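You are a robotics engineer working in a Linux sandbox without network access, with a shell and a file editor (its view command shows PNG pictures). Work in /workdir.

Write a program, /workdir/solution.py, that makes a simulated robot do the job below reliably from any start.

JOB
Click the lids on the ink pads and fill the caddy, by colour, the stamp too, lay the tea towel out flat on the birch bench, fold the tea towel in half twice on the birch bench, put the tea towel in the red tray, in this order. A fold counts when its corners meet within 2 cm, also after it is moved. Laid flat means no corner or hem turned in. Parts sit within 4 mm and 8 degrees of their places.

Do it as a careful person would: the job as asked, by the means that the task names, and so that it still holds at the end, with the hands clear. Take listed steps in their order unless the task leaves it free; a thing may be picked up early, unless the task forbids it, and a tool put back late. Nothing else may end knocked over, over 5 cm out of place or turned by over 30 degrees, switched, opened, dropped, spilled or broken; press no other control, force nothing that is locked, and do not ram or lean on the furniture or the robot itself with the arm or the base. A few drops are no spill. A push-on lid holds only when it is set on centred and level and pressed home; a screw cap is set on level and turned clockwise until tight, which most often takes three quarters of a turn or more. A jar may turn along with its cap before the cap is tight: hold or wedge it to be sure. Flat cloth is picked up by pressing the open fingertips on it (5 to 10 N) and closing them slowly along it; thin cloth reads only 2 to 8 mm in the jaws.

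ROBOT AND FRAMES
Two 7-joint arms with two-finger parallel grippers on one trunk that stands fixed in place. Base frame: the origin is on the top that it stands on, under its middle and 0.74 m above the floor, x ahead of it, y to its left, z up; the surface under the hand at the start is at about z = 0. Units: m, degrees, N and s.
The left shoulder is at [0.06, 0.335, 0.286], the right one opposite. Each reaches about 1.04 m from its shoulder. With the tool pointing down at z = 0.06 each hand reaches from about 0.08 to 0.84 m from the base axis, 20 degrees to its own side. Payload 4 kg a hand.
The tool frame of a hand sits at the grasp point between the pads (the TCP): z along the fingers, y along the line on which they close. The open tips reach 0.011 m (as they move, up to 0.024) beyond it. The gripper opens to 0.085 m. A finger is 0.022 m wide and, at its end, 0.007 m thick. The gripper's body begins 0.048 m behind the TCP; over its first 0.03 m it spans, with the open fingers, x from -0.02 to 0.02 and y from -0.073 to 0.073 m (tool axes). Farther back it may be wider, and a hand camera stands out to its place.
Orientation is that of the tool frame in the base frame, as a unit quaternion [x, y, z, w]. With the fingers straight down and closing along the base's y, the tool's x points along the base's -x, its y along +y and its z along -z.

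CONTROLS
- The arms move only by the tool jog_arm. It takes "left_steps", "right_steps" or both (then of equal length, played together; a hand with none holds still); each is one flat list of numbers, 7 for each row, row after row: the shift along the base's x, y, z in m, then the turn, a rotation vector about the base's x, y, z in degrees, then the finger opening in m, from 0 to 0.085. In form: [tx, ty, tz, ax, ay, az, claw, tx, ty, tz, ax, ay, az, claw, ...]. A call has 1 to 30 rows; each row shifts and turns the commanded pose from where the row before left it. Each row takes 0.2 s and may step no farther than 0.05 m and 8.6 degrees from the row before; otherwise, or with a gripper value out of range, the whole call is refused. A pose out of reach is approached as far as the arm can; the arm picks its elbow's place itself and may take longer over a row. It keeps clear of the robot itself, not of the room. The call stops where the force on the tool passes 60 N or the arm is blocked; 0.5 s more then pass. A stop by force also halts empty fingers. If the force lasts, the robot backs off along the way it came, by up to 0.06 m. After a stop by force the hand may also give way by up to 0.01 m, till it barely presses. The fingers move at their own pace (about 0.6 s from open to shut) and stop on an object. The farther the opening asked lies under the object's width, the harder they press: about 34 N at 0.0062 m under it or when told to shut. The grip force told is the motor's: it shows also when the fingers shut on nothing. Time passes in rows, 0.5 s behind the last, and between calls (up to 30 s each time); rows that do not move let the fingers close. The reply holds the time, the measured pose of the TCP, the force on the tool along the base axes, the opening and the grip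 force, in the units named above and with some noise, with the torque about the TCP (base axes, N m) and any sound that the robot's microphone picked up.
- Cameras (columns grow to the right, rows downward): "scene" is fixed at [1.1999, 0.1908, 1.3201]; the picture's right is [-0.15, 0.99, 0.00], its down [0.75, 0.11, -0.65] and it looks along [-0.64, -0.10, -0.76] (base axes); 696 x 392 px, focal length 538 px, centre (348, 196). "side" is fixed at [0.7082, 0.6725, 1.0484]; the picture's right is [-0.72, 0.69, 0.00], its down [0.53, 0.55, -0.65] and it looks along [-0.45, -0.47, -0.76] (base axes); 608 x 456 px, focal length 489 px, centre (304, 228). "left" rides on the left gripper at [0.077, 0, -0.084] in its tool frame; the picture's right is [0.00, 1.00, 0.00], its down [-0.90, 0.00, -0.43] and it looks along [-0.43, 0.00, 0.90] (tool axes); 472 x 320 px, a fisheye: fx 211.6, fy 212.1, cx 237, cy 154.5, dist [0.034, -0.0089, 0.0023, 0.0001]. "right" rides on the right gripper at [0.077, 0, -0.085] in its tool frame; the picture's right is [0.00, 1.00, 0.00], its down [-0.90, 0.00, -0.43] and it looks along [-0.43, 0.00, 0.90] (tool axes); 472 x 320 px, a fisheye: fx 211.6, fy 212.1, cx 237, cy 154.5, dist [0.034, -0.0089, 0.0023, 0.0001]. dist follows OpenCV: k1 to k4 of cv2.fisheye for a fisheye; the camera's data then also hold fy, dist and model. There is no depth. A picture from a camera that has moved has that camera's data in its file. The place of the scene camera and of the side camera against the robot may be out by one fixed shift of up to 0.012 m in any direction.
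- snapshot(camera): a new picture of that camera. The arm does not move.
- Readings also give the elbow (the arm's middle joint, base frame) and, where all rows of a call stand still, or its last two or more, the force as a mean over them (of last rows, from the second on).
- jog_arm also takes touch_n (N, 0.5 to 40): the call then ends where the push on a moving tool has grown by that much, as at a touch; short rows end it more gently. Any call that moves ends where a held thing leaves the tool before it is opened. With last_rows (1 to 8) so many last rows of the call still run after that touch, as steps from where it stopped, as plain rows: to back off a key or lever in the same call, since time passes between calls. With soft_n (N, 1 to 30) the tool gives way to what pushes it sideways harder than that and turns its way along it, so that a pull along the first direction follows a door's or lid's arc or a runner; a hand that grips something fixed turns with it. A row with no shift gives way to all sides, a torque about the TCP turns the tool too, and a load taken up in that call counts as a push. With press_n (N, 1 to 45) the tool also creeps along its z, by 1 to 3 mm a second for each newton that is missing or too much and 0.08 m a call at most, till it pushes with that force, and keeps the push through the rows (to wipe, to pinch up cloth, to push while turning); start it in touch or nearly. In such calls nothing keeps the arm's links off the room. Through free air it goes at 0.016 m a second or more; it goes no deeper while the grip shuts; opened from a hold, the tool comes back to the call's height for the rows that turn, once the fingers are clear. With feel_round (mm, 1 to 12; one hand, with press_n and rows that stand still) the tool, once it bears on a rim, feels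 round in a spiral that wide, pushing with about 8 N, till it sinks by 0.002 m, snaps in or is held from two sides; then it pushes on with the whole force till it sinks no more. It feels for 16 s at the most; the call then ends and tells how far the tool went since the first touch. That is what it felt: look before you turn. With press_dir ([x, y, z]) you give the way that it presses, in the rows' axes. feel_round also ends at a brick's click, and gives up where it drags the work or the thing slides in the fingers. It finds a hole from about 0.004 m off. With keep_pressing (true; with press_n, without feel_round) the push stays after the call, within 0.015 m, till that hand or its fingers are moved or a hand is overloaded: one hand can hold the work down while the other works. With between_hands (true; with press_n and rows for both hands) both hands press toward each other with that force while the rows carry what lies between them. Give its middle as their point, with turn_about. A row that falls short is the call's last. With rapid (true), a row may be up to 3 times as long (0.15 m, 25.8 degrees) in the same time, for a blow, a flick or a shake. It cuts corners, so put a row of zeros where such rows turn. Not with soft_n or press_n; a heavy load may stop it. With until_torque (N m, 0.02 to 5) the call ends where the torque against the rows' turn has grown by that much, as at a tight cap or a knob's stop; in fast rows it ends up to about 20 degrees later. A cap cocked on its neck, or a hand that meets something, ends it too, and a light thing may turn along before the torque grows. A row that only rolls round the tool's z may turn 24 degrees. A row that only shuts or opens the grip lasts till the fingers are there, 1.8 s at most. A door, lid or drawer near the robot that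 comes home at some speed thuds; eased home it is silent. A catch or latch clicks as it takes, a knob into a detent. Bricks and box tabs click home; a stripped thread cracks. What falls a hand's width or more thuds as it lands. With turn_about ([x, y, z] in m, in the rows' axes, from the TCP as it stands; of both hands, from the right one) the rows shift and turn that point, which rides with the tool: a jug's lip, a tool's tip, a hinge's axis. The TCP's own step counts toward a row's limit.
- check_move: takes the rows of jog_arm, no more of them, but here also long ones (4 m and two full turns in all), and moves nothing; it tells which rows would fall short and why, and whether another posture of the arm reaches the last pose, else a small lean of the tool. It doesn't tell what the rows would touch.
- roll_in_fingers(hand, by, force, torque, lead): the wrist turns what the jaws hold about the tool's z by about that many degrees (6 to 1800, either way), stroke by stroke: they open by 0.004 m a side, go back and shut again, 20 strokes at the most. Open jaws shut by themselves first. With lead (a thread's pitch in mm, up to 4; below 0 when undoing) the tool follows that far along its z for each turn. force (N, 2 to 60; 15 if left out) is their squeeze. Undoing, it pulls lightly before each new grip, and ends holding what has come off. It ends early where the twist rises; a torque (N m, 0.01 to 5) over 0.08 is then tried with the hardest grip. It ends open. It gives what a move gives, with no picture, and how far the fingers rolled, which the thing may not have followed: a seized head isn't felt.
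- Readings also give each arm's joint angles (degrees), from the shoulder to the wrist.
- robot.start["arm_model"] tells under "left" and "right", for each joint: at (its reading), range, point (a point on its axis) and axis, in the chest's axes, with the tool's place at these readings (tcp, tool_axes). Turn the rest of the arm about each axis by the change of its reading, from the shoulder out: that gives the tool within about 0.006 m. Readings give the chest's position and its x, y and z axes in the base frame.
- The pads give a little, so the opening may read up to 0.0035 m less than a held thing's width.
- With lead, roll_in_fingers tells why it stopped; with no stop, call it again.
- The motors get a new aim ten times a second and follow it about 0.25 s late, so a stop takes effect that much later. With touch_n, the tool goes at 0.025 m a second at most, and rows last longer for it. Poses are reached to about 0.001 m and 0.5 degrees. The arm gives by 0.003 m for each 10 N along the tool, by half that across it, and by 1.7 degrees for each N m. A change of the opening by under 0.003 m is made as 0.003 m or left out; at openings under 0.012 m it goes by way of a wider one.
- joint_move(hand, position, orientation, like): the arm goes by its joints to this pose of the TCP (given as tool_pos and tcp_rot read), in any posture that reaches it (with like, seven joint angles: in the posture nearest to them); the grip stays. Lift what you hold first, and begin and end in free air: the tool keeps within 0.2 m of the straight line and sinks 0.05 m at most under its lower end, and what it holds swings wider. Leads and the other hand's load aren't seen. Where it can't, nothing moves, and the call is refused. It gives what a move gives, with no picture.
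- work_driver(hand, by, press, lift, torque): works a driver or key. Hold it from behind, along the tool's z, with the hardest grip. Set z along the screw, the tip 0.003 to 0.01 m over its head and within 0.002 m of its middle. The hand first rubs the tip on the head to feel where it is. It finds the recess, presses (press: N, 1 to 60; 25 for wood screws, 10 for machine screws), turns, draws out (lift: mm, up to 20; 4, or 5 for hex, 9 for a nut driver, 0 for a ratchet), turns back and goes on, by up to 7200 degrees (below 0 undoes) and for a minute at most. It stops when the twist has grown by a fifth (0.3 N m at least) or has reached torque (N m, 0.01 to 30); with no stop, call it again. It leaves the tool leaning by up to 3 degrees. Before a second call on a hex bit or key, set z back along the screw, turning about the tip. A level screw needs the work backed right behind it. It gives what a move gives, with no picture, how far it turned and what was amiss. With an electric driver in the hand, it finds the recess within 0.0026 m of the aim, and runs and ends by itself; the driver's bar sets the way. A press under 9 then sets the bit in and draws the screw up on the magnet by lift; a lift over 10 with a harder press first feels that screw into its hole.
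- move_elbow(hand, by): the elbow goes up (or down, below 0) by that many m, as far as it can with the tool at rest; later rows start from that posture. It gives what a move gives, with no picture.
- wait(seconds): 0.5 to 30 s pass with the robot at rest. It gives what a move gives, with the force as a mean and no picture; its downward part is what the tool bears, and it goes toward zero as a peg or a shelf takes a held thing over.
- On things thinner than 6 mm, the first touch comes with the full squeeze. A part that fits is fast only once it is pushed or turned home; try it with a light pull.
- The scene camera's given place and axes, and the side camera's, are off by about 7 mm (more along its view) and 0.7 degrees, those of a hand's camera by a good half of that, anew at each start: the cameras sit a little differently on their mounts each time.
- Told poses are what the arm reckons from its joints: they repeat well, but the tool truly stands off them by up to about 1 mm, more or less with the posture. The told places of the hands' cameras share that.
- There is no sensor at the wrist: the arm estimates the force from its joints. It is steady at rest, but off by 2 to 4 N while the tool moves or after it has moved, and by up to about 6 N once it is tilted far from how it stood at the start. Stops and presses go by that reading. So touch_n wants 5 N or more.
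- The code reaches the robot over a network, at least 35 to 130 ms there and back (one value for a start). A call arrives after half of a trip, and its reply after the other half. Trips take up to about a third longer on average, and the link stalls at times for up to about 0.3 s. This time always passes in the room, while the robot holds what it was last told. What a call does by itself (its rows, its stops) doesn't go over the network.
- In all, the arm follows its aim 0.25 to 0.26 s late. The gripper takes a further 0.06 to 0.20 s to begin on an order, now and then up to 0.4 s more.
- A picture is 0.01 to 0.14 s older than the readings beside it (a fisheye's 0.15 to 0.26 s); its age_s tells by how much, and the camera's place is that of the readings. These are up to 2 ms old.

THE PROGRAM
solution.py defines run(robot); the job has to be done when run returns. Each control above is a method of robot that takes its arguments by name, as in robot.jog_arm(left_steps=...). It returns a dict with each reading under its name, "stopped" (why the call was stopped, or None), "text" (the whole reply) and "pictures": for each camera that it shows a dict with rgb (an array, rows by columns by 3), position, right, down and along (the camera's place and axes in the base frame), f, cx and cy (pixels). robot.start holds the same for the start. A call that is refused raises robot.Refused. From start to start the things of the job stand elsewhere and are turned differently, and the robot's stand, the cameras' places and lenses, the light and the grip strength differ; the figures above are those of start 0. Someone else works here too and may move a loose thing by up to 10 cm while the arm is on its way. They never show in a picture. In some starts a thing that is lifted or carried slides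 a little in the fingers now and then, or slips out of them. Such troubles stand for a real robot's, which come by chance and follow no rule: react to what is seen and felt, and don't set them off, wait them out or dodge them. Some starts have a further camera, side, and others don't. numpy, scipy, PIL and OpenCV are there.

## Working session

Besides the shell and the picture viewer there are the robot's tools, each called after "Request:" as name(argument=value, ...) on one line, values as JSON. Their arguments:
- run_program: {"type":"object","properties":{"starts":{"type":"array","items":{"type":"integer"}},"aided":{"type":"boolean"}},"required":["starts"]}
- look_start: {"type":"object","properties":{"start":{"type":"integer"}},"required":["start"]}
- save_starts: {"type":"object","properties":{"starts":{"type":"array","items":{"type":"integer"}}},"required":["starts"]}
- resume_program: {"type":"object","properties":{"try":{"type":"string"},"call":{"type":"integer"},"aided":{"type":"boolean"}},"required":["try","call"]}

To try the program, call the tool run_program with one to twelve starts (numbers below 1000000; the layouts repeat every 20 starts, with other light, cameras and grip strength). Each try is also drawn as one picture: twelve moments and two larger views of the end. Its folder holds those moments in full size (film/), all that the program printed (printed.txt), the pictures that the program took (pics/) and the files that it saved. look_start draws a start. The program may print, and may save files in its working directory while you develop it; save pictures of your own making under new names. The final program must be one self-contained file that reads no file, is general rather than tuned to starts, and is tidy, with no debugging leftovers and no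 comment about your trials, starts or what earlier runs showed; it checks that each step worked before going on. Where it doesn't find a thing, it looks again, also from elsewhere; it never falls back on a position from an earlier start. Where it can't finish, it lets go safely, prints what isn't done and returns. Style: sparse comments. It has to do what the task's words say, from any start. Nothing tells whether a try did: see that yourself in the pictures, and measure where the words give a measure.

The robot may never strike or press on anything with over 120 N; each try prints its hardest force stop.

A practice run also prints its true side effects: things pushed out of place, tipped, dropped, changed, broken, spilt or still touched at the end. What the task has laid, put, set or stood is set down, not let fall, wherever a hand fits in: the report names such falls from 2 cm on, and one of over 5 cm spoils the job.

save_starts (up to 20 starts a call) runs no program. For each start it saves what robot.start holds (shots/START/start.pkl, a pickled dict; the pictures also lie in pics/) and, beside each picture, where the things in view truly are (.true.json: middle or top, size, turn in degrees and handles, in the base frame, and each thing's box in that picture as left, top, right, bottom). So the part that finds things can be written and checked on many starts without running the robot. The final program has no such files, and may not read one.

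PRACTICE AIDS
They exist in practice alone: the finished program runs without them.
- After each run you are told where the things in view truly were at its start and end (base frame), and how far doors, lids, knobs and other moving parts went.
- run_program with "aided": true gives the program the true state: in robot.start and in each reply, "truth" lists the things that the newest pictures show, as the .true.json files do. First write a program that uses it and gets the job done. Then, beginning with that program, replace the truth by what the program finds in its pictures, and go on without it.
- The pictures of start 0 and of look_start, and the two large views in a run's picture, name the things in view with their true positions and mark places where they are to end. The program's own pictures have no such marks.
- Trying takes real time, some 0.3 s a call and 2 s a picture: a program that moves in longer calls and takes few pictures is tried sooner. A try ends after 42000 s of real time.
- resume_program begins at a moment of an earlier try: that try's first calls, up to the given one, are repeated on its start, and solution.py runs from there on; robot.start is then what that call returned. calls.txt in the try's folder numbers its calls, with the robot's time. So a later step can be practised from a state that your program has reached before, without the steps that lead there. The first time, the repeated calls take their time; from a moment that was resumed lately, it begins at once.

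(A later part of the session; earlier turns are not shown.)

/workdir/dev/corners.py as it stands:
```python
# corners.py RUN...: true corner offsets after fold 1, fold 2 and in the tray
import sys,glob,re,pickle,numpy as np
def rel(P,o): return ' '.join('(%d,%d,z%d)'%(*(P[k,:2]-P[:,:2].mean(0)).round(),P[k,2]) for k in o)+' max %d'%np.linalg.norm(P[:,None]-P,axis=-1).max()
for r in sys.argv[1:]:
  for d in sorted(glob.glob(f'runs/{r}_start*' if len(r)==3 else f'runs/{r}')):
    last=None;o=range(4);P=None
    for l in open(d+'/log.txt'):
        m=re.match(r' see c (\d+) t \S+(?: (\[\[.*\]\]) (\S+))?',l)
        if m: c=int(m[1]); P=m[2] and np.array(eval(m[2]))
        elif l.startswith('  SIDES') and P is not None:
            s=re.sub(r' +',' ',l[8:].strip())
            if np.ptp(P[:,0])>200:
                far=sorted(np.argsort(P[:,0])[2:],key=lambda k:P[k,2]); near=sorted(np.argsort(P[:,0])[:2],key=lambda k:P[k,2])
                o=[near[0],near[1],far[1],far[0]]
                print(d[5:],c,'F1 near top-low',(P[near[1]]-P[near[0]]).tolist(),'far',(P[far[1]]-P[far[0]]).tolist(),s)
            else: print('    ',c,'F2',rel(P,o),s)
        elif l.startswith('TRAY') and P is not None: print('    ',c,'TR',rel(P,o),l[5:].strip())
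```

Request:
run_program(starts=[50,51,52,53,54,55,56,57,58,59], aided=true)

```text
start 50: the program ran to its end; ended at 841 s after 455 calls; force stops 0; side effects: none; picture: runs/063_start50/film.png
truly, at the start (base frame, m): round ink pad middle [0.352, -0.387, 0.02], turned 90.0 degrees; round ink pad middle [0.419, -0.282, 0.02], turned -56.0 degrees; round ink pad middle [0.484, -0.315, 0.02], turned 90.0 degrees; round ink pad middle [0.352, -0.243, 0.02], turned 90.0 degrees; star stamp middle [0.427, -0.348, 0.031], turned 144.0 degrees; ink pad lid middle [0.528, -0.218, 0.012], turned -78.0 degrees; ink pad lid middle [0.424, -0.428, 0.014], turned 73.0 degrees; ink pad lid middle [0.352, -0.315, 0.014], turned -90.0 degrees; ink pad lid middle [0.535, -0.376, 0.012], turned 47.0 degrees; tea towel middle [0.267, 0.042, 0.019], its own corners [[0.363, 0.098, 0.001], [0.285, 0.042, 0.001], [0.182, 0.104, 0.001], [0.269, -0.029, 0.001]], 22% lying open; birch bench top [0.165, 0.03, 0.0], turned 90.0 degrees; towel tray top [0.327, 0.335, 0.004], turned 66.0 degrees; ink board middle [0.36, -0.315, 0.003], turned 90.0 degrees; ink caddy middle [0.258, -0.315, 0.013], turned 90.0 degrees; red tray middle [0.327, 0.335, 0.018], turned 66.0 degrees
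truly, at the end (base frame, m): round ink pad middle [0.286, -0.348, 0.026], turned 100.0 degrees; round ink pad middle [0.286, -0.282, 0.026], turned -26.0 degrees; round ink pad middle [0.232, -0.381, 0.026], turned 150.0 degrees; round ink pad middle [0.231, -0.248, 0.026], turned 81.0 degrees; star stamp middle [0.231, -0.315, 0.037], turned 143.0 degrees; ink pad lid middle [0.286, -0.348, 0.04], turned -97.0 degrees; ink pad lid middle [0.286, -0.282, 0.04], turned 165.0 degrees; ink pad lid middle [0.232, -0.381, 0.04], turned -30.0 degrees; ink pad lid middle [0.231, -0.248, 0.04], turned 42.0 degrees; tea towel middle [0.332, 0.339, 0.008], its own corners [[0.459, 0.362, 0.006], [0.459, 0.37, 0.005], [0.458, 0.371, 0.007], [0.459, 0.368, 0.006]], 26% lying open; birch bench top [0.165, 0.03, 0.0], turned 90.0 degrees; towel tray top [0.327, 0.335, 0.004], turned 66.0 degrees; red tray middle [0.327, 0.335, 0.018], turned 66.0 degrees; yellow t-shirt middle [0.209, -0.57, 0.032], its own corners (two of the hem, then the upper outer ends) [[0.205, -0.491, 0.001], [0.213, -0.563, 0.001], [0.111, -0.619, 0.001], [0.286, -0.515, 0.001]], the middle of its top edge [0.187, -0.654, 0.005], 20% lying open; ink board middle [0.36, -0.315, 0.003], turned 90.0 degrees; ink caddy middle [0.258, -0.315, 0.013], turned 90.0 degrees

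start 51: the program ran to its end; ended at 1264 s after 632 calls; force stops 0; side effects: none; picture: runs/063_start51/film.png
truly, at the start (base frame, m): round ink pad middle [0.345, -0.393, 0.02], turned -172.0 degrees; round ink pad middle [0.408, -0.196, 0.018], turned -162.0 degrees; round ink pad middle [0.484, -0.315, 0.02], turned 90.0 degrees; round ink pad middle [0.357, -0.264, 0.02], turned 3.0 degrees; star stamp middle [0.418, -0.315, 0.031], turned 90.0 degrees; ink pad lid middle [0.505, -0.206, 0.014], turned 121.0 degrees; ink pad lid middle [0.418, -0.387, 0.014], turned -90.0 degrees; ink pad lid middle [0.352, -0.315, 0.014], turned -90.0 degrees; ink pad lid middle [0.482, -0.43, 0.013], turned 125.0 degrees; tea towel middle [0.352, 0.021, 0.022], its own corners [[0.455, 0.097, 0.001], [0.362, 0.045, 0.001], [0.251, 0.071, 0.001], [0.42, -0.04, 0.001]], 20% lying open; birch bench top [0.165, 0.03, 0.0], turned 90.0 degrees; towel tray top [0.353, 0.378, 0.004], turned 84.0 degrees; ink board middle [0.36, -0.315, 0.003], turned 90.0 degrees; red tray middle [0.353, 0.378, 0.018], turned 84.0 degrees; ink caddy middle [0.258, -0.315, 0.013], turned 90.0 degrees
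truly, at the end (base frame, m): round ink pad middle [0.285, -0.348, 0.026], turned -161.0 degrees; round ink pad middle [0.285, -0.282, 0.026], turned -57.0 degrees; round ink pad middle [0.231, -0.382, 0.026], turned 159.0 degrees; round ink pad middle [0.231, -0.249, 0.026], turned 3.0 degrees; star stamp middle [0.231, -0.315, 0.037], turned 90.0 degrees; ink pad lid middle [0.285, -0.348, 0.04], turned -167.0 degrees; ink pad lid middle [0.285, -0.282, 0.04], turned -61.0 degrees; ink pad lid middle [0.231, -0.382, 0.04], turned 9.0 degrees; ink pad lid middle [0.231, -0.249, 0.04], turned 131.0 degrees; tea towel middle [0.355, 0.378, 0.008], its own corners [[0.458, 0.454, 0.009], [0.456, 0.455, 0.008], [0.466, 0.447, 0.007], [0.463, 0.456, 0.005]], 27% lying open; birch bench top [0.165, 0.03, 0.0], turned 90.0 degrees; towel tray top [0.353, 0.378, 0.004], turned 84.0 degrees; red tray middle [0.353, 0.378, 0.018], turned 84.0 degrees; yellow t-shirt middle [0.209, -0.57, 0.032], its own corners (two of the hem, then the upper outer ends) [[0.205, -0.491, 0.001], [0.213, -0.563, 0.001], [0.111, -0.619, 0.001], [0.286, -0.515, 0.001]], the middle of its top edge [0.187, -0.654, 0.005], 20% lying open; ink board middle [0.36, -0.315, 0.003], turned 90.0 degrees; ink caddy middle [0.258, -0.315, 0.013], turned 90.0 degrees

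start 52: the program ran to its end; ended at 873 s after 438 calls; force stops 0; side effects: none; picture: runs/063_start52/film.png
truly, at the start (base frame, m): round ink pad middle [0.352, -0.387, 0.02], turned 90.0 degrees; round ink pad middle [0.403, -0.241, 0.02], turned 96.0 degrees; round ink pad middle [0.521, -0.326, 0.02], turned -156.0 degrees; round ink pad middle [0.352, -0.243, 0.02], turned 90.0 degrees; star stamp middle [0.447, -0.333, 0.031], turned 91.0 degrees; ink pad lid middle [0.484, -0.243, 0.014], turned -90.0 degrees; ink pad lid middle [0.412, -0.417, 0.014], turned -79.0 degrees; ink pad lid middle [0.359, -0.328, 0.014], turned -47.0 degrees; ink pad lid middle [0.48, -0.4, 0.014], turned 13.0 degrees; tea towel middle [0.301, 0.02, 0.022], its own corners [[0.414, 0.067, 0.001], [0.311, 0.024, 0.001], [0.245, 0.073, 0.001], [0.33, -0.067, 0.001]], 21% lying open; birch bench top [0.165, 0.03, 0.0], turned 90.0 degrees; towel tray top [0.4, 0.393, 0.004], turned 93.0 degrees; ink board middle [0.36, -0.315, 0.003], turned 90.0 degrees; ink caddy middle [0.258, -0.315, 0.013], turned 90.0 degrees; red tray middle [0.4, 0.393, 0.018], turned 93.0 degrees
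truly, at the end (base frame, m): round ink pad middle [0.286, -0.349, 0.026], turned 100.0 degrees; round ink pad middle [0.286, -0.283, 0.026], turned 116.0 degrees; round ink pad middle [0.232, -0.382, 0.026], turned 164.0 degrees; round ink pad middle [0.232, -0.249, 0.026], turned 79.0 degrees; star stamp middle [0.231, -0.315, 0.037], turned 91.0 degrees; ink pad lid middle [0.286, -0.349, 0.04], turned -101.0 degrees; ink pad lid middle [0.286, -0.283, 0.04], turned 0.0 degrees; ink pad lid middle [0.232, -0.382, 0.04], turned -46.0 degrees; ink pad lid middle [0.232, -0.249, 0.04], turned 13.0 degrees; tea towel middle [0.401, 0.398, 0.007], its own corners [[0.508, 0.474, 0.012], [0.502, 0.477, 0.013], [0.503, 0.475, 0.005], [0.508, 0.476, 0.007]], 27% lying open; birch bench top [0.165, 0.03, 0.0], turned 90.0 degrees; towel tray top [0.4, 0.393, 0.004], turned 93.0 degrees; red tray middle [0.4, 0.393, 0.018], turned 93.0 degrees; yellow t-shirt middle [0.209, -0.57, 0.032], its own corners (two of the hem, then the upper outer ends) [[0.205, -0.491, 0.001], [0.213, -0.563, 0.001], [0.111, -0.619, 0.001], [0.286, -0.515, 0.001]], the middle of its top edge [0.187, -0.654, 0.005], 20% lying open; ink board middle [0.36, -0.315, 0.003], turned 90.0 degrees; ink caddy middle [0.259, -0.315, 0.013], turned 90.0 degrees

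start 53: the program ran to its end; ended at 702 s after 384 calls; force stops 0; side effects: none; picture: runs/063_start53/film.png
truly, at the start (base frame, m): round ink pad middle [0.352, -0.387, 0.02], turned 90.0 degrees; round ink pad middle [0.428, -0.198, 0.019], turned 81.0 degrees; round ink pad middle [0.484, -0.315, 0.02], turned 90.0 degrees; round ink pad middle [0.363, -0.241, 0.02], turned -8.0 degrees; star stamp middle [0.423, -0.302, 0.031], turned 20.0 degrees; ink pad lid middle [0.529, -0.241, 0.013], turned 167.0 degrees; ink pad lid middle [0.418, -0.387, 0.014], turned -90.0 degrees; ink pad lid middle [0.352, -0.315, 0.014], turned -90.0 degrees; ink pad lid middle [0.535, -0.378, 0.012], turned -13.0 degrees; tea towel middle [0.334, 0.049, 0.021], its own corners [[0.457, 0.114, 0.001], [0.36, 0.046, 0.001], [0.216, 0.114, 0.002], [0.254, 0.074, 0.031]], 18% lying open; birch bench top [0.165, 0.03, 0.0], turned 90.0 degrees; towel tray top [0.382, 0.357, 0.004], turned 96.0 degrees; red tray middle [0.382, 0.357, 0.018], turned 96.0 degrees; ink board middle [0.36, -0.315, 0.003], turned 90.0 degrees; ink caddy middle [0.258, -0.315, 0.013], turned 90.0 degrees
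truly, at the end (base frame, m): round ink pad middle [0.286, -0.349, 0.026], turned 100.0 degrees; round ink pad middle [0.286, -0.283, 0.026], turned 170.0 degrees; round ink pad middle [0.231, -0.381, 0.026], turned 160.0 degrees; round ink pad middle [0.231, -0.249, 0.026], turned -18.0 degrees; star stamp middle [0.231, -0.316, 0.037], turned 19.0 degrees; ink pad lid middle [0.286, -0.349, 0.04], turned 151.0 degrees; ink pad lid middle [0.286, -0.283, 0.04], turned -60.0 degrees; ink pad lid middle [0.231, -0.381, 0.04], turned -31.0 degrees; ink pad lid middle [0.231, -0.249, 0.04], turned -38.0 degrees; tea towel middle [0.386, 0.366, 0.008], its own corners [[0.489, 0.453, 0.005], [0.488, 0.453, 0.007], [0.486, 0.444, 0.009], [0.478, 0.448, 0.009]], 26% lying open; birch bench top [0.165, 0.03, 0.0], turned 90.0 degrees; towel tray top [0.382, 0.357, 0.004], turned 96.0 degrees; red tray middle [0.382, 0.357, 0.018], turned 96.0 degrees; yellow t-shirt middle [0.209, -0.57, 0.032], its own corners (two of the hem, then the upper outer ends) [[0.205, -0.491, 0.001], [0.213, -0.563, 0.001], [0.111, -0.619, 0.001], [0.286, -0.515, 0.001]], the middle of its top edge [0.187, -0.654, 0.005], 20% lying open; ink board middle [0.36, -0.315, 0.003], turned 90.0 degrees; ink caddy middle [0.258, -0.315, 0.013], turned 90.0 degrees

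start 54: the program ran to its end; ended at 863 s after 436 calls; force stops 0; side effects: none; picture: runs/063_start54/film.png
truly, at the start (base frame, m): round ink pad middle [0.352, -0.387, 0.02], turned 90.0 degrees; round ink pad middle [0.418, -0.243, 0.02], turned 90.0 degrees; round ink pad middle [0.484, -0.315, 0.02], turned 90.0 degrees; round ink pad middle [0.352, -0.243, 0.02], turned 90.0 degrees; star stamp middle [0.418, -0.315, 0.031], turned 90.0 degrees; ink pad lid middle [0.484, -0.243, 0.014], turned -90.0 degrees; ink pad lid middle [0.406, -0.414, 0.014], turned 178.0 degrees; ink pad lid middle [0.352, -0.315, 0.014], turned -90.0 degrees; ink pad lid middle [0.5, -0.411, 0.014], turned 91.0 degrees; tea towel middle [0.343, 0.018, 0.02], its own corners [[0.46, 0.051, 0.001], [0.362, 0.044, 0.001], [0.266, 0.07, 0.001], [0.379, -0.059, 0.001]], 19% lying open; birch bench top [0.165, 0.03, 0.0], turned 90.0 degrees; towel tray top [0.328, 0.369, 0.004], turned 76.0 degrees; ink board middle [0.36, -0.315, 0.003], turned 90.0 degrees; red tray middle [0.328, 0.369, 0.018], turned 76.0 degrees; ink caddy middle [0.258, -0.315, 0.013], turned 90.0 degrees
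truly, at the end (base frame, m): round ink pad middle [0.286, -0.349, 0.026], turned 102.0 degrees; round ink pad middle [0.286, -0.283, 0.026], turned 121.0 degrees; round ink pad middle [0.231, -0.382, 0.026], turned 161.0 degrees; round ink pad middle [0.232, -0.25, 0.026], turned 85.0 degrees; star stamp middle [0.231, -0.316, 0.037], turned 91.0 degrees; ink pad lid middle [0.286, -0.349, 0.04], turned -82.0 degrees; ink pad lid middle [0.286, -0.283, 0.04], turned -149.0 degrees; ink pad lid middle [0.231, -0.382, 0.04], turned -31.0 degrees; ink pad lid middle [0.232, -0.25, 0.04], turned 94.0 degrees; tea towel middle [0.329, 0.379, 0.008], its own corners [[0.45, 0.429, 0.005], [0.449, 0.427, 0.011], [0.451, 0.43, 0.013], [0.446, 0.435, 0.013]], 26% lying open; birch bench top [0.165, 0.03, 0.0], turned 90.0 degrees; towel tray top [0.328, 0.369, 0.004], turned 76.0 degrees; red tray middle [0.328, 0.369, 0.018], turned 76.0 degrees; yellow t-shirt middle [0.209, -0.57, 0.032], its own corners (two of the hem, then the upper outer ends) [[0.205, -0.491, 0.001], [0.213, -0.563, 0.001], [0.111, -0.619, 0.001], [0.286, -0.515, 0.001]], the middle of its top edge [0.187, -0.654, 0.005], 20% lying open; ink board middle [0.36, -0.315, 0.003], turned 90.0 degrees; ink caddy middle [0.259, -0.315, 0.013], turned 90.0 degrees

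start 55: the program ran to its end; ended at 1356 s after 681 calls; force stops 0; side effects: none; picture: runs/063_start55/film.png
truly, at the start (base frame, m): round ink pad middle [0.353, -0.373, 0.02], turned 64.0 degrees; round ink pad middle [0.418, -0.243, 0.02], turned 90.0 degrees; round ink pad middle [0.495, -0.302, 0.02], turned -62.0 degrees; round ink pad middle [0.352, -0.213, 0.02], turned 147.0 degrees; star stamp middle [0.418, -0.315, 0.031], turned 90.0 degrees; ink pad lid middle [0.484, -0.243, 0.014], turned -90.0 degrees; ink pad lid middle [0.418, -0.387, 0.014], turned -90.0 degrees; ink pad lid middle [0.352, -0.315, 0.014], turned -90.0 degrees; ink pad lid middle [0.484, -0.387, 0.014], turned -90.0 degrees; tea towel middle [0.31, 0.11, 0.02], its own corners [[0.449, 0.163, 0.001], [0.331, 0.117, 0.001], [0.223, 0.192, 0.001], [0.212, 0.045, 0.016]], 18% lying open; birch bench top [0.165, 0.03, 0.0], turned 90.0 degrees; towel tray top [0.351, 0.345, 0.004], turned 118.0 degrees; red tray middle [0.351, 0.345, 0.018], turned 118.0 degrees; ink board middle [0.36, -0.315, 0.003], turned 90.0 degrees; ink caddy middle [0.258, -0.315, 0.013], turned 90.0 degrees
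truly, at the end (base frame, m): round ink pad middle [0.285, -0.349, 0.026], turned 76.0 degrees; round ink pad middle [0.286, -0.282, 0.026], turned 120.0 degrees; round ink pad middle [0.231, -0.382, 0.026], turned 7.0 degrees; round ink pad middle [0.231, -0.249, 0.026], turned -163.0 degrees; star stamp middle [0.231, -0.315, 0.037], turned 90.0 degrees; ink pad lid middle [0.285, -0.349, 0.04], turned -89.0 degrees; ink pad lid middle [0.286, -0.282, 0.04], turned -60.0 degrees; ink pad lid middle [0.231, -0.382, 0.04], turned 9.0 degrees; ink pad lid middle [0.231, -0.249, 0.04], turned -99.0 degrees; tea towel middle [0.35, 0.354, 0.007], its own corners [[0.416, 0.463, 0.013], [0.42, 0.459, 0.012], [0.42, 0.466, 0.011], [0.421, 0.468, 0.01]], 27% lying open; birch bench top [0.165, 0.03, 0.0], turned 90.0 degrees; towel tray top [0.351, 0.345, 0.004], turned 118.0 degrees; red tray middle [0.351, 0.345, 0.018], turned 118.0 degrees; yellow t-shirt middle [0.209, -0.57, 0.032], its own corners (two of the hem, then the upper outer ends) [[0.205, -0.491, 0.001], [0.213, -0.563, 0.001], [0.111, -0.619, 0.001], [0.286, -0.515, 0.001]], the middle of its top edge [0.187, -0.654, 0.005], 20% lying open; ink board middle [0.36, -0.315, 0.003], turned 90.0 degrees; ink caddy middle [0.258, -0.315, 0.013], turned 90.0 degrees

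start 56: the program ran to its end; ended at 1327 s after 658 calls; force stops 0; side effects: none; picture: runs/063_start56/film.png
truly, at the start (base frame, m): round ink pad middle [0.352, -0.387, 0.02], turned 90.0 degrees; round ink pad middle [0.418, -0.243, 0.02], turned 90.0 degrees; round ink pad middle [0.484, -0.315, 0.02], turned 90.0 degrees; round ink pad middle [0.352, -0.243, 0.02], turned 90.0 degrees; star stamp middle [0.418, -0.315, 0.031], turned 90.0 degrees; ink pad lid middle [0.484, -0.243, 0.014], turned -90.0 degrees; ink pad lid middle [0.443, -0.397, 0.014], turned 179.0 degrees; ink pad lid middle [0.352, -0.315, 0.014], turned -90.0 degrees; ink pad lid middle [0.53, -0.414, 0.012], turned -56.0 degrees; tea towel middle [0.27, 0.081, 0.019], its own corners [[0.368, 0.147, 0.001], [0.29, 0.077, 0.001], [0.165, 0.142, 0.001], [0.289, -0.014, 0.001]], 21% lying open; birch bench top [0.165, 0.03, 0.0], turned 90.0 degrees; towel tray top [0.36, 0.333, 0.004], turned 96.0 degrees; ink board middle [0.36, -0.315, 0.003], turned 90.0 degrees; red tray middle [0.36, 0.333, 0.018], turned 96.0 degrees; ink caddy middle [0.258, -0.315, 0.013], turned 90.0 degrees
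truly, at the end (base frame, m): round ink pad middle [0.28, -0.349, 0.026], turned 100.0 degrees; round ink pad middle [0.283, -0.284, 0.026], turned 141.0 degrees; round ink pad middle [0.224, -0.381, 0.026], turned 157.0 degrees; round ink pad middle [0.23, -0.249, 0.026], turned 68.0 degrees; star stamp middle [0.227, -0.314, 0.037], turned 90.0 degrees; ink pad lid middle [0.28, -0.349, 0.04], turned -80.0 degrees; ink pad lid middle [0.283, -0.284, 0.04], turned -141.0 degrees; ink pad lid middle [0.224, -0.381, 0.04], turned -31.0 degrees; ink pad lid middle [0.23, -0.249, 0.04], turned -161.0 degrees; tea towel middle [0.358, 0.342, 0.008], its own corners [[0.46, 0.424, 0.018], [0.463, 0.421, 0.006], [0.465, 0.418, 0.006], [0.461, 0.421, 0.005]], 26% lying open; birch bench top [0.165, 0.03, 0.0], turned 90.0 degrees; towel tray top [0.36, 0.333, 0.004], turned 96.0 degrees; red tray middle [0.36, 0.333, 0.018], turned 96.0 degrees; yellow t-shirt middle [0.209, -0.57, 0.032], its own corners (two of the hem, then the upper outer ends) [[0.205, -0.491, 0.001], [0.213, -0.563, 0.001], [0.111, -0.619, 0.001], [0.286, -0.515, 0.001]], the middle of its top edge [0.187, -0.654, 0.005], 20% lying open; ink board middle [0.36, -0.315, 0.003], turned 90.0 degrees; ink caddy middle [0.254, -0.315, 0.013], turned 88.0 degrees

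start 57: the program ran to its end; ended at 685 s after 374 calls; force stops 0; side effects: none; picture: runs/063_start57/film.png
truly, at the start (base frame, m): round ink pad middle [0.352, -0.387, 0.02], turned 90.0 degrees; round ink pad middle [0.418, -0.243, 0.02], turned 90.0 degrees; round ink pad middle [0.485, -0.33, 0.02], turned 135.0 degrees; round ink pad middle [0.348, -0.225, 0.02], turned -107.0 degrees; star stamp middle [0.417, -0.337, 0.031], turned 180.0 degrees; ink pad lid middle [0.484, -0.243, 0.014], turned -90.0 degrees; ink pad lid middle [0.418, -0.387, 0.014], turned -90.0 degrees; ink pad lid middle [0.352, -0.315, 0.014], turned -90.0 degrees; ink pad lid middle [0.484, -0.387, 0.014], turned -90.0 degrees; tea towel middle [0.333, 0.098, 0.02], its own corners [[0.428, 0.18, 0.001], [0.347, 0.114, 0.001], [0.226, 0.146, 0.001], [0.36, 0.025, 0.001]], 21% lying open; birch bench top [0.165, 0.03, 0.0], turned 90.0 degrees; towel tray top [0.353, 0.325, 0.004], turned 81.0 degrees; ink board middle [0.36, -0.315, 0.003], turned 90.0 degrees; red tray middle [0.353, 0.325, 0.018], turned 81.0 degrees; ink caddy middle [0.258, -0.315, 0.013], turned 90.0 degrees
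truly, at the end (base frame, m): round ink pad middle [0.285, -0.348, 0.026], turned 100.0 degrees; round ink pad middle [0.286, -0.281, 0.026], turned 120.0 degrees; round ink pad middle [0.231, -0.381, 0.026], turned -155.0 degrees; round ink pad middle [0.232, -0.249, 0.026], turned -116.0 degrees; star stamp middle [0.232, -0.315, 0.037], turned -177.0 degrees; ink pad lid middle [0.285, -0.348, 0.04], turned -80.0 degrees; ink pad lid middle [0.286, -0.281, 0.04], turned -34.0 degrees; ink pad lid middle [0.231, -0.381, 0.04], turned -30.0 degrees; ink pad lid middle [0.232, -0.249, 0.04], turned -77.0 degrees; tea towel middle [0.345, 0.331, 0.008], its own corners [[0.455, 0.398, 0.005], [0.458, 0.394, 0.007], [0.462, 0.394, 0.01], [0.457, 0.397, 0.015]], 26% lying open; birch bench top [0.165, 0.03, 0.0], turned 90.0 degrees; towel tray top [0.345, 0.318, 0.004], turned 84.0 degrees; red tray middle [0.345, 0.318, 0.018], turned 84.0 degrees; yellow t-shirt middle [0.209, -0.57, 0.032], its own corners (two of the hem, then the upper outer ends) [[0.205, -0.491, 0.001], [0.213, -0.563, 0.001], [0.111, -0.619, 0.001], [0.286, -0.515, 0.001]], the middle of its top edge [0.187, -0.654, 0.005], 20% lying open; ink board middle [0.36, -0.315, 0.003], turned 90.0 degrees; ink caddy middle [0.258, -0.315, 0.013], turned 90.0 degrees

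start 58: the program ran to its end; ended at 693 s after 373 calls; force stops 0; side effects: none; picture: runs/063_start58/film.png
truly, at the start (base frame, m): round ink pad middle [0.355, -0.436, 0.018], turned -164.0 degrees; round ink pad middle [0.418, -0.243, 0.02], turned 90.0 degrees; round ink pad middle [0.484, -0.315, 0.02], turned 90.0 degrees; round ink pad middle [0.352, -0.243, 0.02], turned 90.0 degrees; star stamp middle [0.418, -0.315, 0.031], turned 90.0 degrees; ink pad lid middle [0.497, -0.235, 0.014], turned -40.0 degrees; ink pad lid middle [0.445, -0.432, 0.012], turned 28.0 degrees; ink pad lid middle [0.349, -0.301, 0.014], turned -97.0 degrees; ink pad lid middle [0.508, -0.396, 0.014], turned -180.0 degrees; tea towel middle [0.323, 0.015, 0.022], its own corners [[0.434, 0.057, 0.001], [0.34, 0.016, 0.001], [0.254, 0.09, 0.001], [0.331, -0.024, 0.002]], 19% lying open; birch bench top [0.165, 0.03, 0.0], turned 90.0 degrees; towel tray top [0.348, 0.373, 0.004], turned 94.0 degrees; ink board middle [0.36, -0.315, 0.003], turned 90.0 degrees; ink caddy middle [0.258, -0.315, 0.013], turned 90.0 degrees; red tray middle [0.348, 0.373, 0.018], turned 94.0 degrees
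truly, at the end (base frame, m): round ink pad middle [0.286, -0.349, 0.026], turned -91.0 degrees; round ink pad middle [0.286, -0.282, 0.026], turned 120.0 degrees; round ink pad middle [0.232, -0.381, 0.026], turned 160.0 degrees; round ink pad middle [0.232, -0.248, 0.026], turned 80.0 degrees; star stamp middle [0.232, -0.316, 0.037], turned 90.0 degrees; ink pad lid middle [0.286, -0.349, 0.04], turned -28.0 degrees; ink pad lid middle [0.286, -0.282, 0.04], turned 76.0 degrees; ink pad lid middle [0.232, -0.381, 0.04], turned -6.0 degrees; ink pad lid middle [0.232, -0.248, 0.04], turned -179.0 degrees; tea towel middle [0.35, 0.374, 0.007], its own corners [[0.454, 0.453, 0.009], [0.443, 0.457, 0.009], [0.452, 0.461, 0.005], [0.453, 0.46, 0.006]], 26% lying open; birch bench top [0.165, 0.03, 0.0], turned 90.0 degrees; towel tray top [0.348, 0.373, 0.004], turned 94.0 degrees; red tray middle [0.348, 0.373, 0.018], turned 94.0 degrees; yellow t-shirt middle [0.209, -0.57, 0.032], its own corners (two of the hem, then the upper outer ends) [[0.205, -0.491, 0.001], [0.213, -0.563, 0.001], [0.111, -0.619, 0.001], [0.286, -0.515, 0.001]], the middle of its top edge [0.187, -0.654, 0.005], 20% lying open; ink board middle [0.36, -0.315, 0.003], turned 90.0 degrees; ink caddy middle [0.259, -0.315, 0.013], turned 90.0 degrees

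start 59: the program ran to its end; ended at 805 s after 440 calls; force stops 0; side effects: none; picture: runs/063_start59/film.png
truly, at the start (base frame, m): round ink pad middle [0.352, -0.387, 0.02], turned 90.0 degrees; round ink pad middle [0.418, -0.243, 0.02], turned 90.0 degrees; round ink pad middle [0.484, -0.315, 0.02], turned 90.0 degrees; round ink pad middle [0.356, -0.22, 0.02], turned 110.0 degrees; star stamp middle [0.429, -0.3, 0.031], turned 109.0 degrees; ink pad lid middle [0.486, -0.228, 0.014], turned -102.0 degrees; ink pad lid middle [0.427, -0.42, 0.014], turned 17.0 degrees; ink pad lid middle [0.352, -0.315, 0.014], turned -90.0 degrees; ink pad lid middle [0.506, -0.42, 0.014], turned -148.0 degrees; tea towel middle [0.263, 0.081, 0.021], its own corners [[0.4, 0.137, 0.001], [0.287, 0.073, 0.001], [0.179, 0.14, 0.001], [0.286, 0.045, 0.008]], 20% lying open; birch bench top [0.165, 0.03, 0.0], turned 90.0 degrees; towel tray top [0.348, 0.33, 0.004], turned 73.0 degrees; red tray middle [0.348, 0.33, 0.018], turned 73.0 degrees; ink board middle [0.36, -0.315, 0.003], turned 90.0 degrees; ink caddy middle [0.258, -0.315, 0.013], turned 90.0 degrees
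truly, at the end (base frame, m): round ink pad middle [0.286, -0.348, 0.026], turned 100.0 degrees; round ink pad middle [0.286, -0.282, 0.026], turned 130.0 degrees; round ink pad middle [0.231, -0.381, 0.026], turned 159.0 degrees; round ink pad middle [0.232, -0.248, 0.026], turned 100.0 degrees; star stamp middle [0.232, -0.315, 0.037], turned 110.0 degrees; ink pad lid middle [0.286, -0.348, 0.04], turned -93.0 degrees; ink pad lid middle [0.286, -0.282, 0.04], turned 106.0 degrees; ink pad lid middle [0.231, -0.381, 0.04], turned -31.0 degrees; ink pad lid middle [0.232, -0.248, 0.04], turned -97.0 degrees; tea towel middle [0.354, 0.337, 0.008], its own corners [[0.47, 0.388, 0.018], [0.474, 0.383, 0.008], [0.477, 0.38, 0.006], [0.477, 0.383, 0.005]], 26% lying open; birch bench top [0.165, 0.03, 0.0], turned 90.0 degrees; towel tray top [0.348, 0.33, 0.004], turned 73.0 degrees; red tray middle [0.348, 0.33, 0.018], turned 73.0 degrees; yellow t-shirt middle [0.209, -0.57, 0.032], its own corners (two of the hem, then the upper outer ends) [[0.205, -0.491, 0.001], [0.213, -0.563, 0.001], [0.111, -0.619, 0.001], [0.286, -0.515, 0.001]], the middle of its top edge [0.187, -0.654, 0.005], 20% lying open; ink board middle [0.36, -0.315, 0.003], turned 90.0 degrees; ink caddy middle [0.258, -0.315, 0.013], turned 90.0 degrees
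```

```bash
cd /workdir && python3 dev/s.py 063 | cut -c1-1100; python3 dev/corners.py 063 | cut -c1-200
```

```text
== 063_start50 INK c230 rt326|st.416|st.456|st.487|st.522|st.302|c339[431 428 333 327] 3.0 0.972 (T 0.96 z15)|g2.1/2.1|g2.1/2.1|c368[437 434 335 333] 3.3 1.005 (T 1.0 z7)|RISE 1 (T 1)|c386[437 443 163 160] 2.2 0.503 (T 10)|g4.0w/3.6w|g2.3/2.7w|LOW 160 5|LOW 164 4|c417[221 224 169 169] 2.7 0.262 (T 11)|RISE 4 (T 2)|g4.0/4.0|g4.0/3.6|c444 TRAY 4.179 5.884 4.416 0.256 0.023 (T 9)|INK c454 rt1749|PRINT The caddy is filled and T lies folded in the tray.
== 063_start51 *: the orange lid is not in the fingers.|INK c258 rt393|st.492|st.458|st.505|st.272|c348[434 417 335 293] 4.9 0.902 (T 0.9 z10)|g1.6/1.6|g1.6/1.6|c377[429 436 331 337] 4.3 0.999 (T 1.0 z4)|RISE 1 (T 1)|c395[438 438 163 164] 3.2 0.501 (T 5)|g2.3/3.9w|g2.3/2.3|LOW 163 5|c416[218 220 170 171] 3.1 0.26 (T 9)|RISE 3 (T 3)|!422 left OOR: row 1|g3.7/10.3|g3.2/8.0|**: a layer of T has slipped out of the fingers.|st.506|!463 right OOR: row 1|st.283|c497[433 415 332 317] 3.1 0.921 (T 0.92 z14)|g2.1/2.1|g2.1/1.6|c526[438 433 334 300] 5.9 0.958 (T 0.96 z3)|g2.1/2.1|g1.6/2.1|c554[434 431 327 335] 2.6 0.999 (T 1.0 z8)|RISE 1 (T 1)|c572[441 431 155 165] 5.2 0.499 (T 13)|g2.8/2.3|g2.3/2.3|LOW 165 6|LOW 164 6|c598[219 219 166 172] 5.8 0.259 (T 12)|RISE 3 (T 2)|g3.9/3.9|g3.9/3.9|c621 TRAY 2.5 8.5 5.295 0.254 0.013 (T 12)|INK c631 rt2746|PRINT The caddy is filled and T lies folded in the tray.
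== 063_start52 INK c249 rt385|st.516|!289 stopped in row 6 (right hand): the held thing left the tool; the comma|st.307|c309[411 435 338 332] 3.2 0.966 (T 0.96 z7)|g1.5/1.5|g1.5/1.5|c338[430 435 334 317] 2.5 0.991 (T 0.98 z17)|g1.9/1.9|g1.9/1.5|c365[428 436 331 336] 2.4 1.007 (T 1.0 z4)|RISE 3 (T 1)|c384[437 440 163 166] 2.6 0.507 (T 6)|g3.0w/2.2|g3.0w/2.2|LOW 167 3|c405[219 220 171 171] 3.2 0.263 (T 8)|RISE 8 (T 8)|g4.1/4.1|g3.7/4.1|c428 TRAY 4. 5.5 3.182 0.257 0.017 (T 8)|INK c437 rt1410|PRINT The caddy is filled and T lies folded in the tray.
== 063_start53 INK c237 rt349|!258 stopped in row 6 (left hand): the held thing left the tool; the comman|st.524|st.299|c296[427 431 334 329] 4.2 0.977 (T 0.97 z9)|RISE 3 (T 1)|c316[441 435 159 166] 6.4 0.497 (T 9)|g4.1w/2.7w|g2.7w/2.7w|LOW 166 2|c346[217 215 168 169] 3.8 0.255 (T 10)|RISE 3 (T 1)|!354 left OOR: row 8 (row 8: joint 1, 3, 7 at its end (1 is at the shoulder|g4.1/4.1|g4.1/4.1|c374 TRAY 2.621 6.525 1.332 0.257 0.017 (T 12)|INK c383 rt1141|PRINT The caddy is filled and T lies folded in the tray.
== 063_start54 INK c196 rt299|st.344|st.422|st.493|st.232|**: T does not lie open.|st.522|st.288|c334[423 421 334 329] 3.7 0.954 (T 0.95 z11)|g2.0/1.5|g1.5/1.5|c363[434 440 336 332] 3.1 1.012 (T 1.0 z6)|RISE 2 (T 1)|c381[440 443 163 165] 5.0 0.509 (T 11)|g3.2w/3.6w|g2.8w/2.8w|LOW 164 6|c402[223 222 169 169] 4.1 0.264 (T 11)|RISE 9 (T 9)|g4.3/4.8w|g4.1/4.3w|c425 TRAY 2.815 6.911 4.164 0.256 0.019 (T 10)|INK c435 rt1891|PRINT The caddy is filled and T lies folded in the tray.
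== 063_start55 INK c221 rt323|st.346|st.474|st.524|st.306|c313[432 433 248 306] 2.6 0.82 (T 0.81 z14)|**: a long hem of T is turned in.|st.522|st.266|c373[434 420 336 320] 3.4 0.964 (T 0.96 z23)|g1.9w/1.6|g1.9w/1.6|c402[417 423 335 335] 3.4 0.973 (T 1.0 z11)|g0.0/2.4|**: not all layers of T are in the fingers.|st.471|st.523|st.286|c490[427 429 208 315] 10.7 0.757 (T 0.74 z13)|**: a long hem of T is turned in.|st.503|st.307|c550[406 434 333 336] 12.5 0.95 (T 0.96 z7)|g1.9/1.6|g1.6/1.6|c580[430 419 335 331] 4.1 0.989 (T 0.99 z27)|g1.6/3.2w|g1.6/3.2w|c608[425 429 329 336] 4.1 0.994 (T 0.99 z3)|RISE 3 (T 1)|c626[434 437 165 166] 3.9 0.507 (T 7)|g2.4/2.4|g2.4/2.4|LOW 167 2|c647[218 221 170 169] 2.6 0.26 (T 10)|RISE 8 (T 7)|g5.1w/4.0|g4.8w/4.0|c671 TRAY 5.731 7.873 0.979 0.258 0.010 (T 9)|INK c680 rt3125|PRINT The caddy is filled and T lies folded in the tray.
== 063_start56 !146 stopped in row 7 (right hand): the held thing left the tool; the comma|*: the blue capped slipped out of the fingers.|INK c242 rt381|st.337|st.38|st.460|st.504|st.302|c350[441 407 332 331] 5.9 0.952 (T 0.95 z15)|g1.9/1.6|g1.9/1.6|c380[437 436 335 335] 1.7 1.008 (T 1.0 z9)|RISE 6 (T 7)|c399[444 442 162 163] 4.8 0.507 (T 12)|g3.2/3.8w|g3.2/2.6|LOW 170 -2|c419[216 216 167 168] 3.4 0.255 (T 24)|RISE 21 (T 1)|**: the top corner of T stands up.|*: T's lowest tip does not show.|st.161|!468 left OOR: row 1 (row 1: the arm can't take that pose from this posture|st.407|st.467|st.522|st.263|c547[432 434 331 295] 13.2 0.973 (T 0.95 z12)|g1.6/1.9|g1.6/1.6|c576[439 429 334 338] 2.9 1.011 (T 1.0 z17)|RISE 3 (T 5)|c595[437 446 164 161] 2.1 0.508 (T 10)|g4.8w/3.5w|g2.6/2.9w|LOW 168 4|c619[221 220 172 168] 5.7 0.262 (T 13)|RISE 12 (T 13)|g6.1w/4.5|g3.8/3.8|c648 TRAY 5.135 7.323 -0.40 0.259 0.011 (T 14)|INK c657 rt3431|PRINT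 The caddy is filled and T lies folded in the tray.
== 063_start57 INK c196 rt292|st.401|st.524|st.283|c272[436 419 337 327] 2.7 0.961 (T 0.96 z10)|g1.5/1.5|g1.5/1.5|c301[430 434 336 328] 1.5 1.0 (T 1.0 z3)|RISE 3 (T 3)|c319[433 436 164 165] 1.6 0.501 (T 6)|g2.4/2.4|g2.4/2.4|LOW 166 2|c340[220 221 166 169] 2.9 0.259 (T 9)|RISE 8 (T 8)|g4.5/5.1w|g3.9/4.8w|c364 TRAY 7.320 5.098 2.150 0.260 0.016 (T 10)|INK c373 rt1313|PRINT The caddy is filled and T lies folded in the tray.
== 063_start58 *: the blue lid is not where it was.|INK c242 rt372|st.523|st.298|c300[432 436 334 332] 3.3 0.987 (T 0.98 z10)|RISE 3 (T 1)|c319[446 438 160 159] 6.9 0.493 (T 10)|g2.4/2.7w|g2.4/2.7w|LOW 168 3|c340[220 215 169 169] 5.3 0.253 (T 11)|RISE 3 (T 1)|g4.5/3.9|g3.9/3.9|!362 left OOR: row 1|c363 TRAY 2.996 7.063 2.788 0.257 0.021 (T 11)|INK c372 rt1101|PRINT The caddy is filled and T lies folded in the tray.
== 063_start59 INK c230 rt335|st.504|st.286|!279 stopped in row 9 (left hand): the arm was blocked (hand on the other a|**: a hand did not get to its place.|st.515|st.297|c337[395 440 260 342] 6.3 0.912 (T 0.9 z5)|g1.7/1.7|g1.7/1.7|c367[432 435 335 333] 5.6 0.997 (T 0.99 z16)|RISE 2 (T 6)|c385[436 441 162 162] 3.2 0.499 (T 13)|g4.8w/3.7w|g2.4/2.4|LOW 165 4|c406[219 217 167 167] 2.5 0.256 (T 13)|RISE 12 (T 13)|g4.1/4.1|g4.1/4.1|c429 TRAY 1.361 5.868 4.870 0.255 0.019 (T 16)|INK c439 rt1559|PRINT The caddy is filled and T lies folded in the tray.
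063_start50 386 F1 near top-low [2, 5, 9] far [2, 5, 0] [ 4.3 9.5 -3.6 -6.9] 2.2 1.006
     417 F2 (1,-7,z2) (-3,3,z1) (2,4,z2) (0,0,z2) max 11 [4.7 7.8 1.6 2.4] 2.7 1.048
     444 TR (0,-6,z6) (0,2,z5) (-1,3,z7) (0,0,z6) max 9 [4.1797 5.8848] 4.416 0.2567 0.0234
063_start51 395 F1 near top-low [1, 4, 4] far [2, -5, 0] [ 4.8 5.3 -3.6 -2.5] 3.2 1.002
     416 F2 (1,-5,z2) (-3,2,z1) (2,-2,z3) (1,4,z3) max 9 [1. 3. 2.7 3.8] 3.1 1.041
063_start51 572 F1 near top-low [6, 8, 9] far [6, -5, 0] [ 7.7 -2.1 -11.8 -2. ] 5.2 0.998
     598 F2 (3,-6,z1) (-6,3,z1) (4,0,z2) (0,2,z2) max 12 [ 2.8 2.3 -1.4 4.5] 5.8 1.036
     621 TR (5,-6,z7) (2,3,z5) (-3,1,z9) (-5,2,z8) max 12 [2.5 8.5] 5.2957 0.2545 0.0138
063_start52 384 F1 near top-low [2, 0, 3] far [-1, 6, 2] [ 4.1 6.8 -4.4 -1.4] 2.6 1.013
     405 F2 (-1,1,z2) (-2,-1,z1) (0,3,z8) (4,-2,z7) max 8 [2. 3.7 4.5 3.5] 3.2 1.051
     428 TR (3,0,z7) (-2,0,z5) (-3,2,z13) (3,-2,z12) max 8 [4.  5.5] 3.182 0.2571 0.017
063_start53 316 F1 near top-low [-7, 0, 2] far [7, -7, 0] [ 8.3 2. -7.6 -1.5] 6.4 0.994
     346 F2 (0,3,z3) (4,2,z1) (0,-5,z5) (-6,1,z4) max 10 [ 0.4 -1.1 1.4 1.6] 3.8 1.018
     374 TR (3,4,z7) (4,4,z5) (1,-6,z9) (-7,-2,z9) max 12 [2.6219 6.5255] 1.3324 0.2574 0.0176
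063_start54 381 F1 near top-low [1, 5, 10] far [2, -5, 0] [ 7. 9.5 -4.1 -2.3] 5.0 1.018
     402 F2 (-2,-4,z6) (-3,-1,z1) (5,0,z9) (1,4,z8) max 11 [6.1 5.7 2. 2.3] 4.1 1.054
     425 TR (0,-3,z11) (1,-1,z5) (2,0,z13) (-3,5,z13) max 10 [2.815  6.9118] 4.1643 0.2564 0.0192
063_start55 626 F1 near top-low [0, 4, 1] far [2, -7, 0] [ 0.5 3.7 -1.6 -1.3] 3.9 1.014
     647 F2 (-4,2,z3) (-1,0,z3) (4,-4,z7) (1,2,z7) max 10 [1.4 4.7 2.5 1.9] 2.6 1.04
     671 TR (1,2,z11) (2,4,z10) (1,-5,z12) (-3,-1,z13) max 9 [5.7316 7.8733] 0.9793 0.2586 0.0109
063_start56 399 F1 near top-low [-4, 0, 6] far [-6, 9, 6] [11. 8.5 -5.1 -3.9] 4.8 1.013
     419 F2 (1,2,z2) (5,0,z1) (0,1,z25) (-6,-4,z4) max 24 [-0.3 -0.2 0.1 0.6] 3.4 1.022
063_start56 595 F1 near top-low [4, 2, 10] far [4, 6, 4] [ 4.3 12.5 -3.5 -5.7] 2.1 1.016
     619 F2 (1,-3,z2) (-3,-1,z1) (0,4,z13) (1,0,z3) max 13 [4.8 3.2 4.8 1.4] 5.7 1.048
     648 TR (3,-3,z6) (-1,0,z5) (-2,3,z18) (1,0,z6) max 14 [5.135  7.3233] -0.4089 0.2592 0.0113
063_start57 319 F1 near top-low [2, 5, 1] far [-3, 5, 2] [ 0.4 2.9 -3. -1.6] 1.6 1.002
     340 F2 (0,-5,z4) (-3,1,z1) (1,3,z8) (3,0,z6) max 9 [ 3.6 4. -0.8 2.1] 2.9 1.036
     364 TR (0,-2,z7) (-3,2,z5) (-1,1,z15) (4,-2,z10) max 10 [7.3207 5.0982] 2.1507 0.2605 0.0161
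063_start58 319 F1 near top-low [-4, 3, 8] far [9, -6, 0] [13.4 4.7 -6.6 -7.5] 6.9 0.986
     340 F2 (-1,1,z3) (3,3,z1) (4,-5,z5) (-5,2,z4) max 11 [ 3.1 -1.8 2.1 1.6] 5.3 1.012
     363 TR (2,2,z6) (2,3,z5) (4,-5,z9) (-8,-1,z9) max 11 [2.9961 7.0633] 2.7881 0.2575 0.0215
063_start59 385 F1 near top-low [4, 9, 7] far [-1, 8, 11] [ 3.4 8.4 -4.5 -4.5] 3.2 0.999
     406 F2 (0,-2,z2) (-2,0,z1) (0,4,z13) (3,-2,z4) max 13 [ 2.1 0.6 0.2 -0.1] 2.5 1.022
     429 TR (2,-4,z6) (2,0,z5) (-4,4,z18) (0,0,z8) max 16 [1.3612 5.8681] 4.8701 0.2551 0.0193
```

```bash
cd /workdir && grep -n -B14 -A6 '!! 279' runs/063_start59/log.txt | cut -c1-330; echo; sed -n '268,284p' runs/063_start59/calls.txt | cut -c1-200; echo; grep -n -B6 -A8 '!! 422' runs/063_start51/log.txt | cut -c1-330; echo;  grep -n -B4 -A6 '!! 354' runs/063_start53/log.txt | cut -c1-330; tail -3 runs/063_start59/printed.txt
```

```text
73-   miss 245 left [-1.0, 2.0, -3.0] [ 0.7 -0.1  1. ]
74- see c 247 t 380.5 [[117, 99, 178], [301, -70, 14], [412, -2, 1], [209, 47, 1]] 0.23 0.202
75- pinch c 252 [('r', [418.0, -53.0], -32, 85, 0.0027)]
76-   miss 253 left [-0.0, 3.0, -3.0] [-0.7 -0.6 -0.1]
77-   miss 254 left [-1.0, 3.0, -3.0] [-0.2  0.5  1.2]
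78- stretch 0.5043 [0.0024, 0.0027] [-1.8 -4.2  1.4]
79- elbow 257 r 0.02 [-0.1  -0.32  0.67] [-0.1  -0.32  0.68] 0.9
80- see c 260 t 406.6 [[490, 259, 81], [325, 60, 1], [491, -239, 49], [395, -71, 4]] 0.32 0.118
81- elbow 265 r 0.02 [ 0.04 -0.15  0.66] [ 0.05 -0.16  0.67] 1.1
82- see c 266 t 415.7 [[480, 254, 81], [322, 59, 1], [484, -231, 7], [399, -66, 4]] 0.39 0.1
83- pinch c 270 [('r', [340.0, 57.0], 178, 71, 0.0024)]
84- stretch 0.286 [0.0027, 0.0024] [-2.5 -2.5 -0.3]
85-   tips [[122.0, 125.0, 17.0], [123.0, -156.0, 18.0]]
86- see c 278 t 441.6 [[123, 156, 1], [111, -170, 1], [536, -145, 5], [440, 63, 1]] 0.68 0.028
87:   !! 279 444.1 jog_arm ['stops so far: 1', 'stopped in row 9 (left hand): the arm was blocked (hand on the other arm); the commanded pose is now the measured one']
88- elbow 280 l 0.02 [0.21 0.11 0.61] [0.22 0.12 0.62] 1.1
89-   !! 280 445.2 move_elbow ['stops so far: 1']
90-SPREAD False 280 445.2
91-PRINT Starting on the tea towel again: a hand did not get to its place.
92- trouble c 281 t 445.2 [[123, 156, 1], [111, -170, 1], [536, -145, 5], [440, 63, 1]] 0.68 0.028
93-   !! 282 446.4 jog_arm ['stops so far: 1']

268 418.8 s jog_arm
269 423.2 s jog_arm
270 424.3 s jog_arm
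271 428.6 s jog_arm
272 431.0 s jog_arm
273 436.3 s jog_arm
274 437.5 s jog_arm
275 438.9 s jog_arm
276 441.6 s jog_arm
277 441.6 s snapshot
278 441.8 s snapshot
279 444.1 s jog_arm
280 445.2 s move_elbow
281 445.2 s snapshot
282 446.4 s jog_arm
283 451.0 s jog_arm
284 451.0 s snapshot

132-  shape [218. 220. 170. 171.] 3.1 0.26
133-  SIDES [1.  3.  2.7 3.8] 3.1 1.041
134-  shape [218. 220. 170. 171.] 3.1 0.26
135- see c 419 t 779.0 [[438, 86, 1], [442, 79, 2], [443, 82, 3], [442, 88, 3]] 0.26 0.023
136-  RISE 0.0033
137- elbow 422 l 0.107 [0.24 0.57 0.58] [0.21 0.43 0.67] 2.3
138:   !! 422 785.6 move_elbow ['left hand out of reach, approached as far as the arm can: row 1']
139-slid c 428 t 801.2 [[577, 86, -11], [583, 79, -7], [584, 84, -7], [585, 88, -6]] 0.26 0.021
140-[(0.0037, 36.4), (0.0103, 33.8)]
141-[(0.0032, 37.0), (0.008, 35.2)]
142-PRINT Starting on the tea towel again: a layer of the tea towel has slipped out of the fingers.
143- trouble c 435 t 818.6 [[587, 134, 2], [470, 69, 252], [472, 77, 258], [477, 86, 285]] 0.11 0.287
144-   tips [[332.0, 60.0, 51.0], [332.0, -61.0, 50.0]]
145- see c 445 t 836.9 [[325, 105, 1], [330, 73, 34], [286, 80, 31], [272, 84, 21]] 0.17 0.055
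146- pinch c 450 [('l', [350.0, 102.0], 90, 83, 0.0037)]

127- elbow 348 r 0.02 [ 0.16 -0.27  0.69] [ 0.15 -0.3   0.7 ] 1.5
128- elbow 351 l 0.02 [0.11 0.04 0.59] [0.16 0.07 0.6 ] 1.5
129- see c 352 t 621.8 [[476, 80, 1], [472, 81, 3], [472, 73, 5], [466, 79, 4]] 0.27 0.018
130-  RISE 0.0033
131:   !! 354 626.0 jog_arm ['left hand out of reach, approached as far as the arm can: row 8 (row 8: joint 1, 3, 7 at its end (1 is at the shoulder); short by 0.004 m and 1.0 degrees)']
132-   miss 354 left [-8.0, -43.0, -4.0] [ 0.   0.9 -0.7]
133- elbow 359 l 0.025 [0.24 0.1  0.59] [0.27 0.16 0.61] 1.6
134- elbow 360 r 0.02 [ 0.26 -0.14  0.6 ] [ 0.28 -0.17  0.61] 1.2
135-   miss 362 left [1.0, 1.0, -4.0] [ 0.1  1.8 -0.2]
136-slid c 363 t 652.8 [[588, 76, -18], [587, 77, -11], [588, 70, -9], [582, 76, -3]] 0.26 0.016
137-   miss 364 left [1.0, 1.0, -4.0] [-3.8  0.5 -4.7]
```

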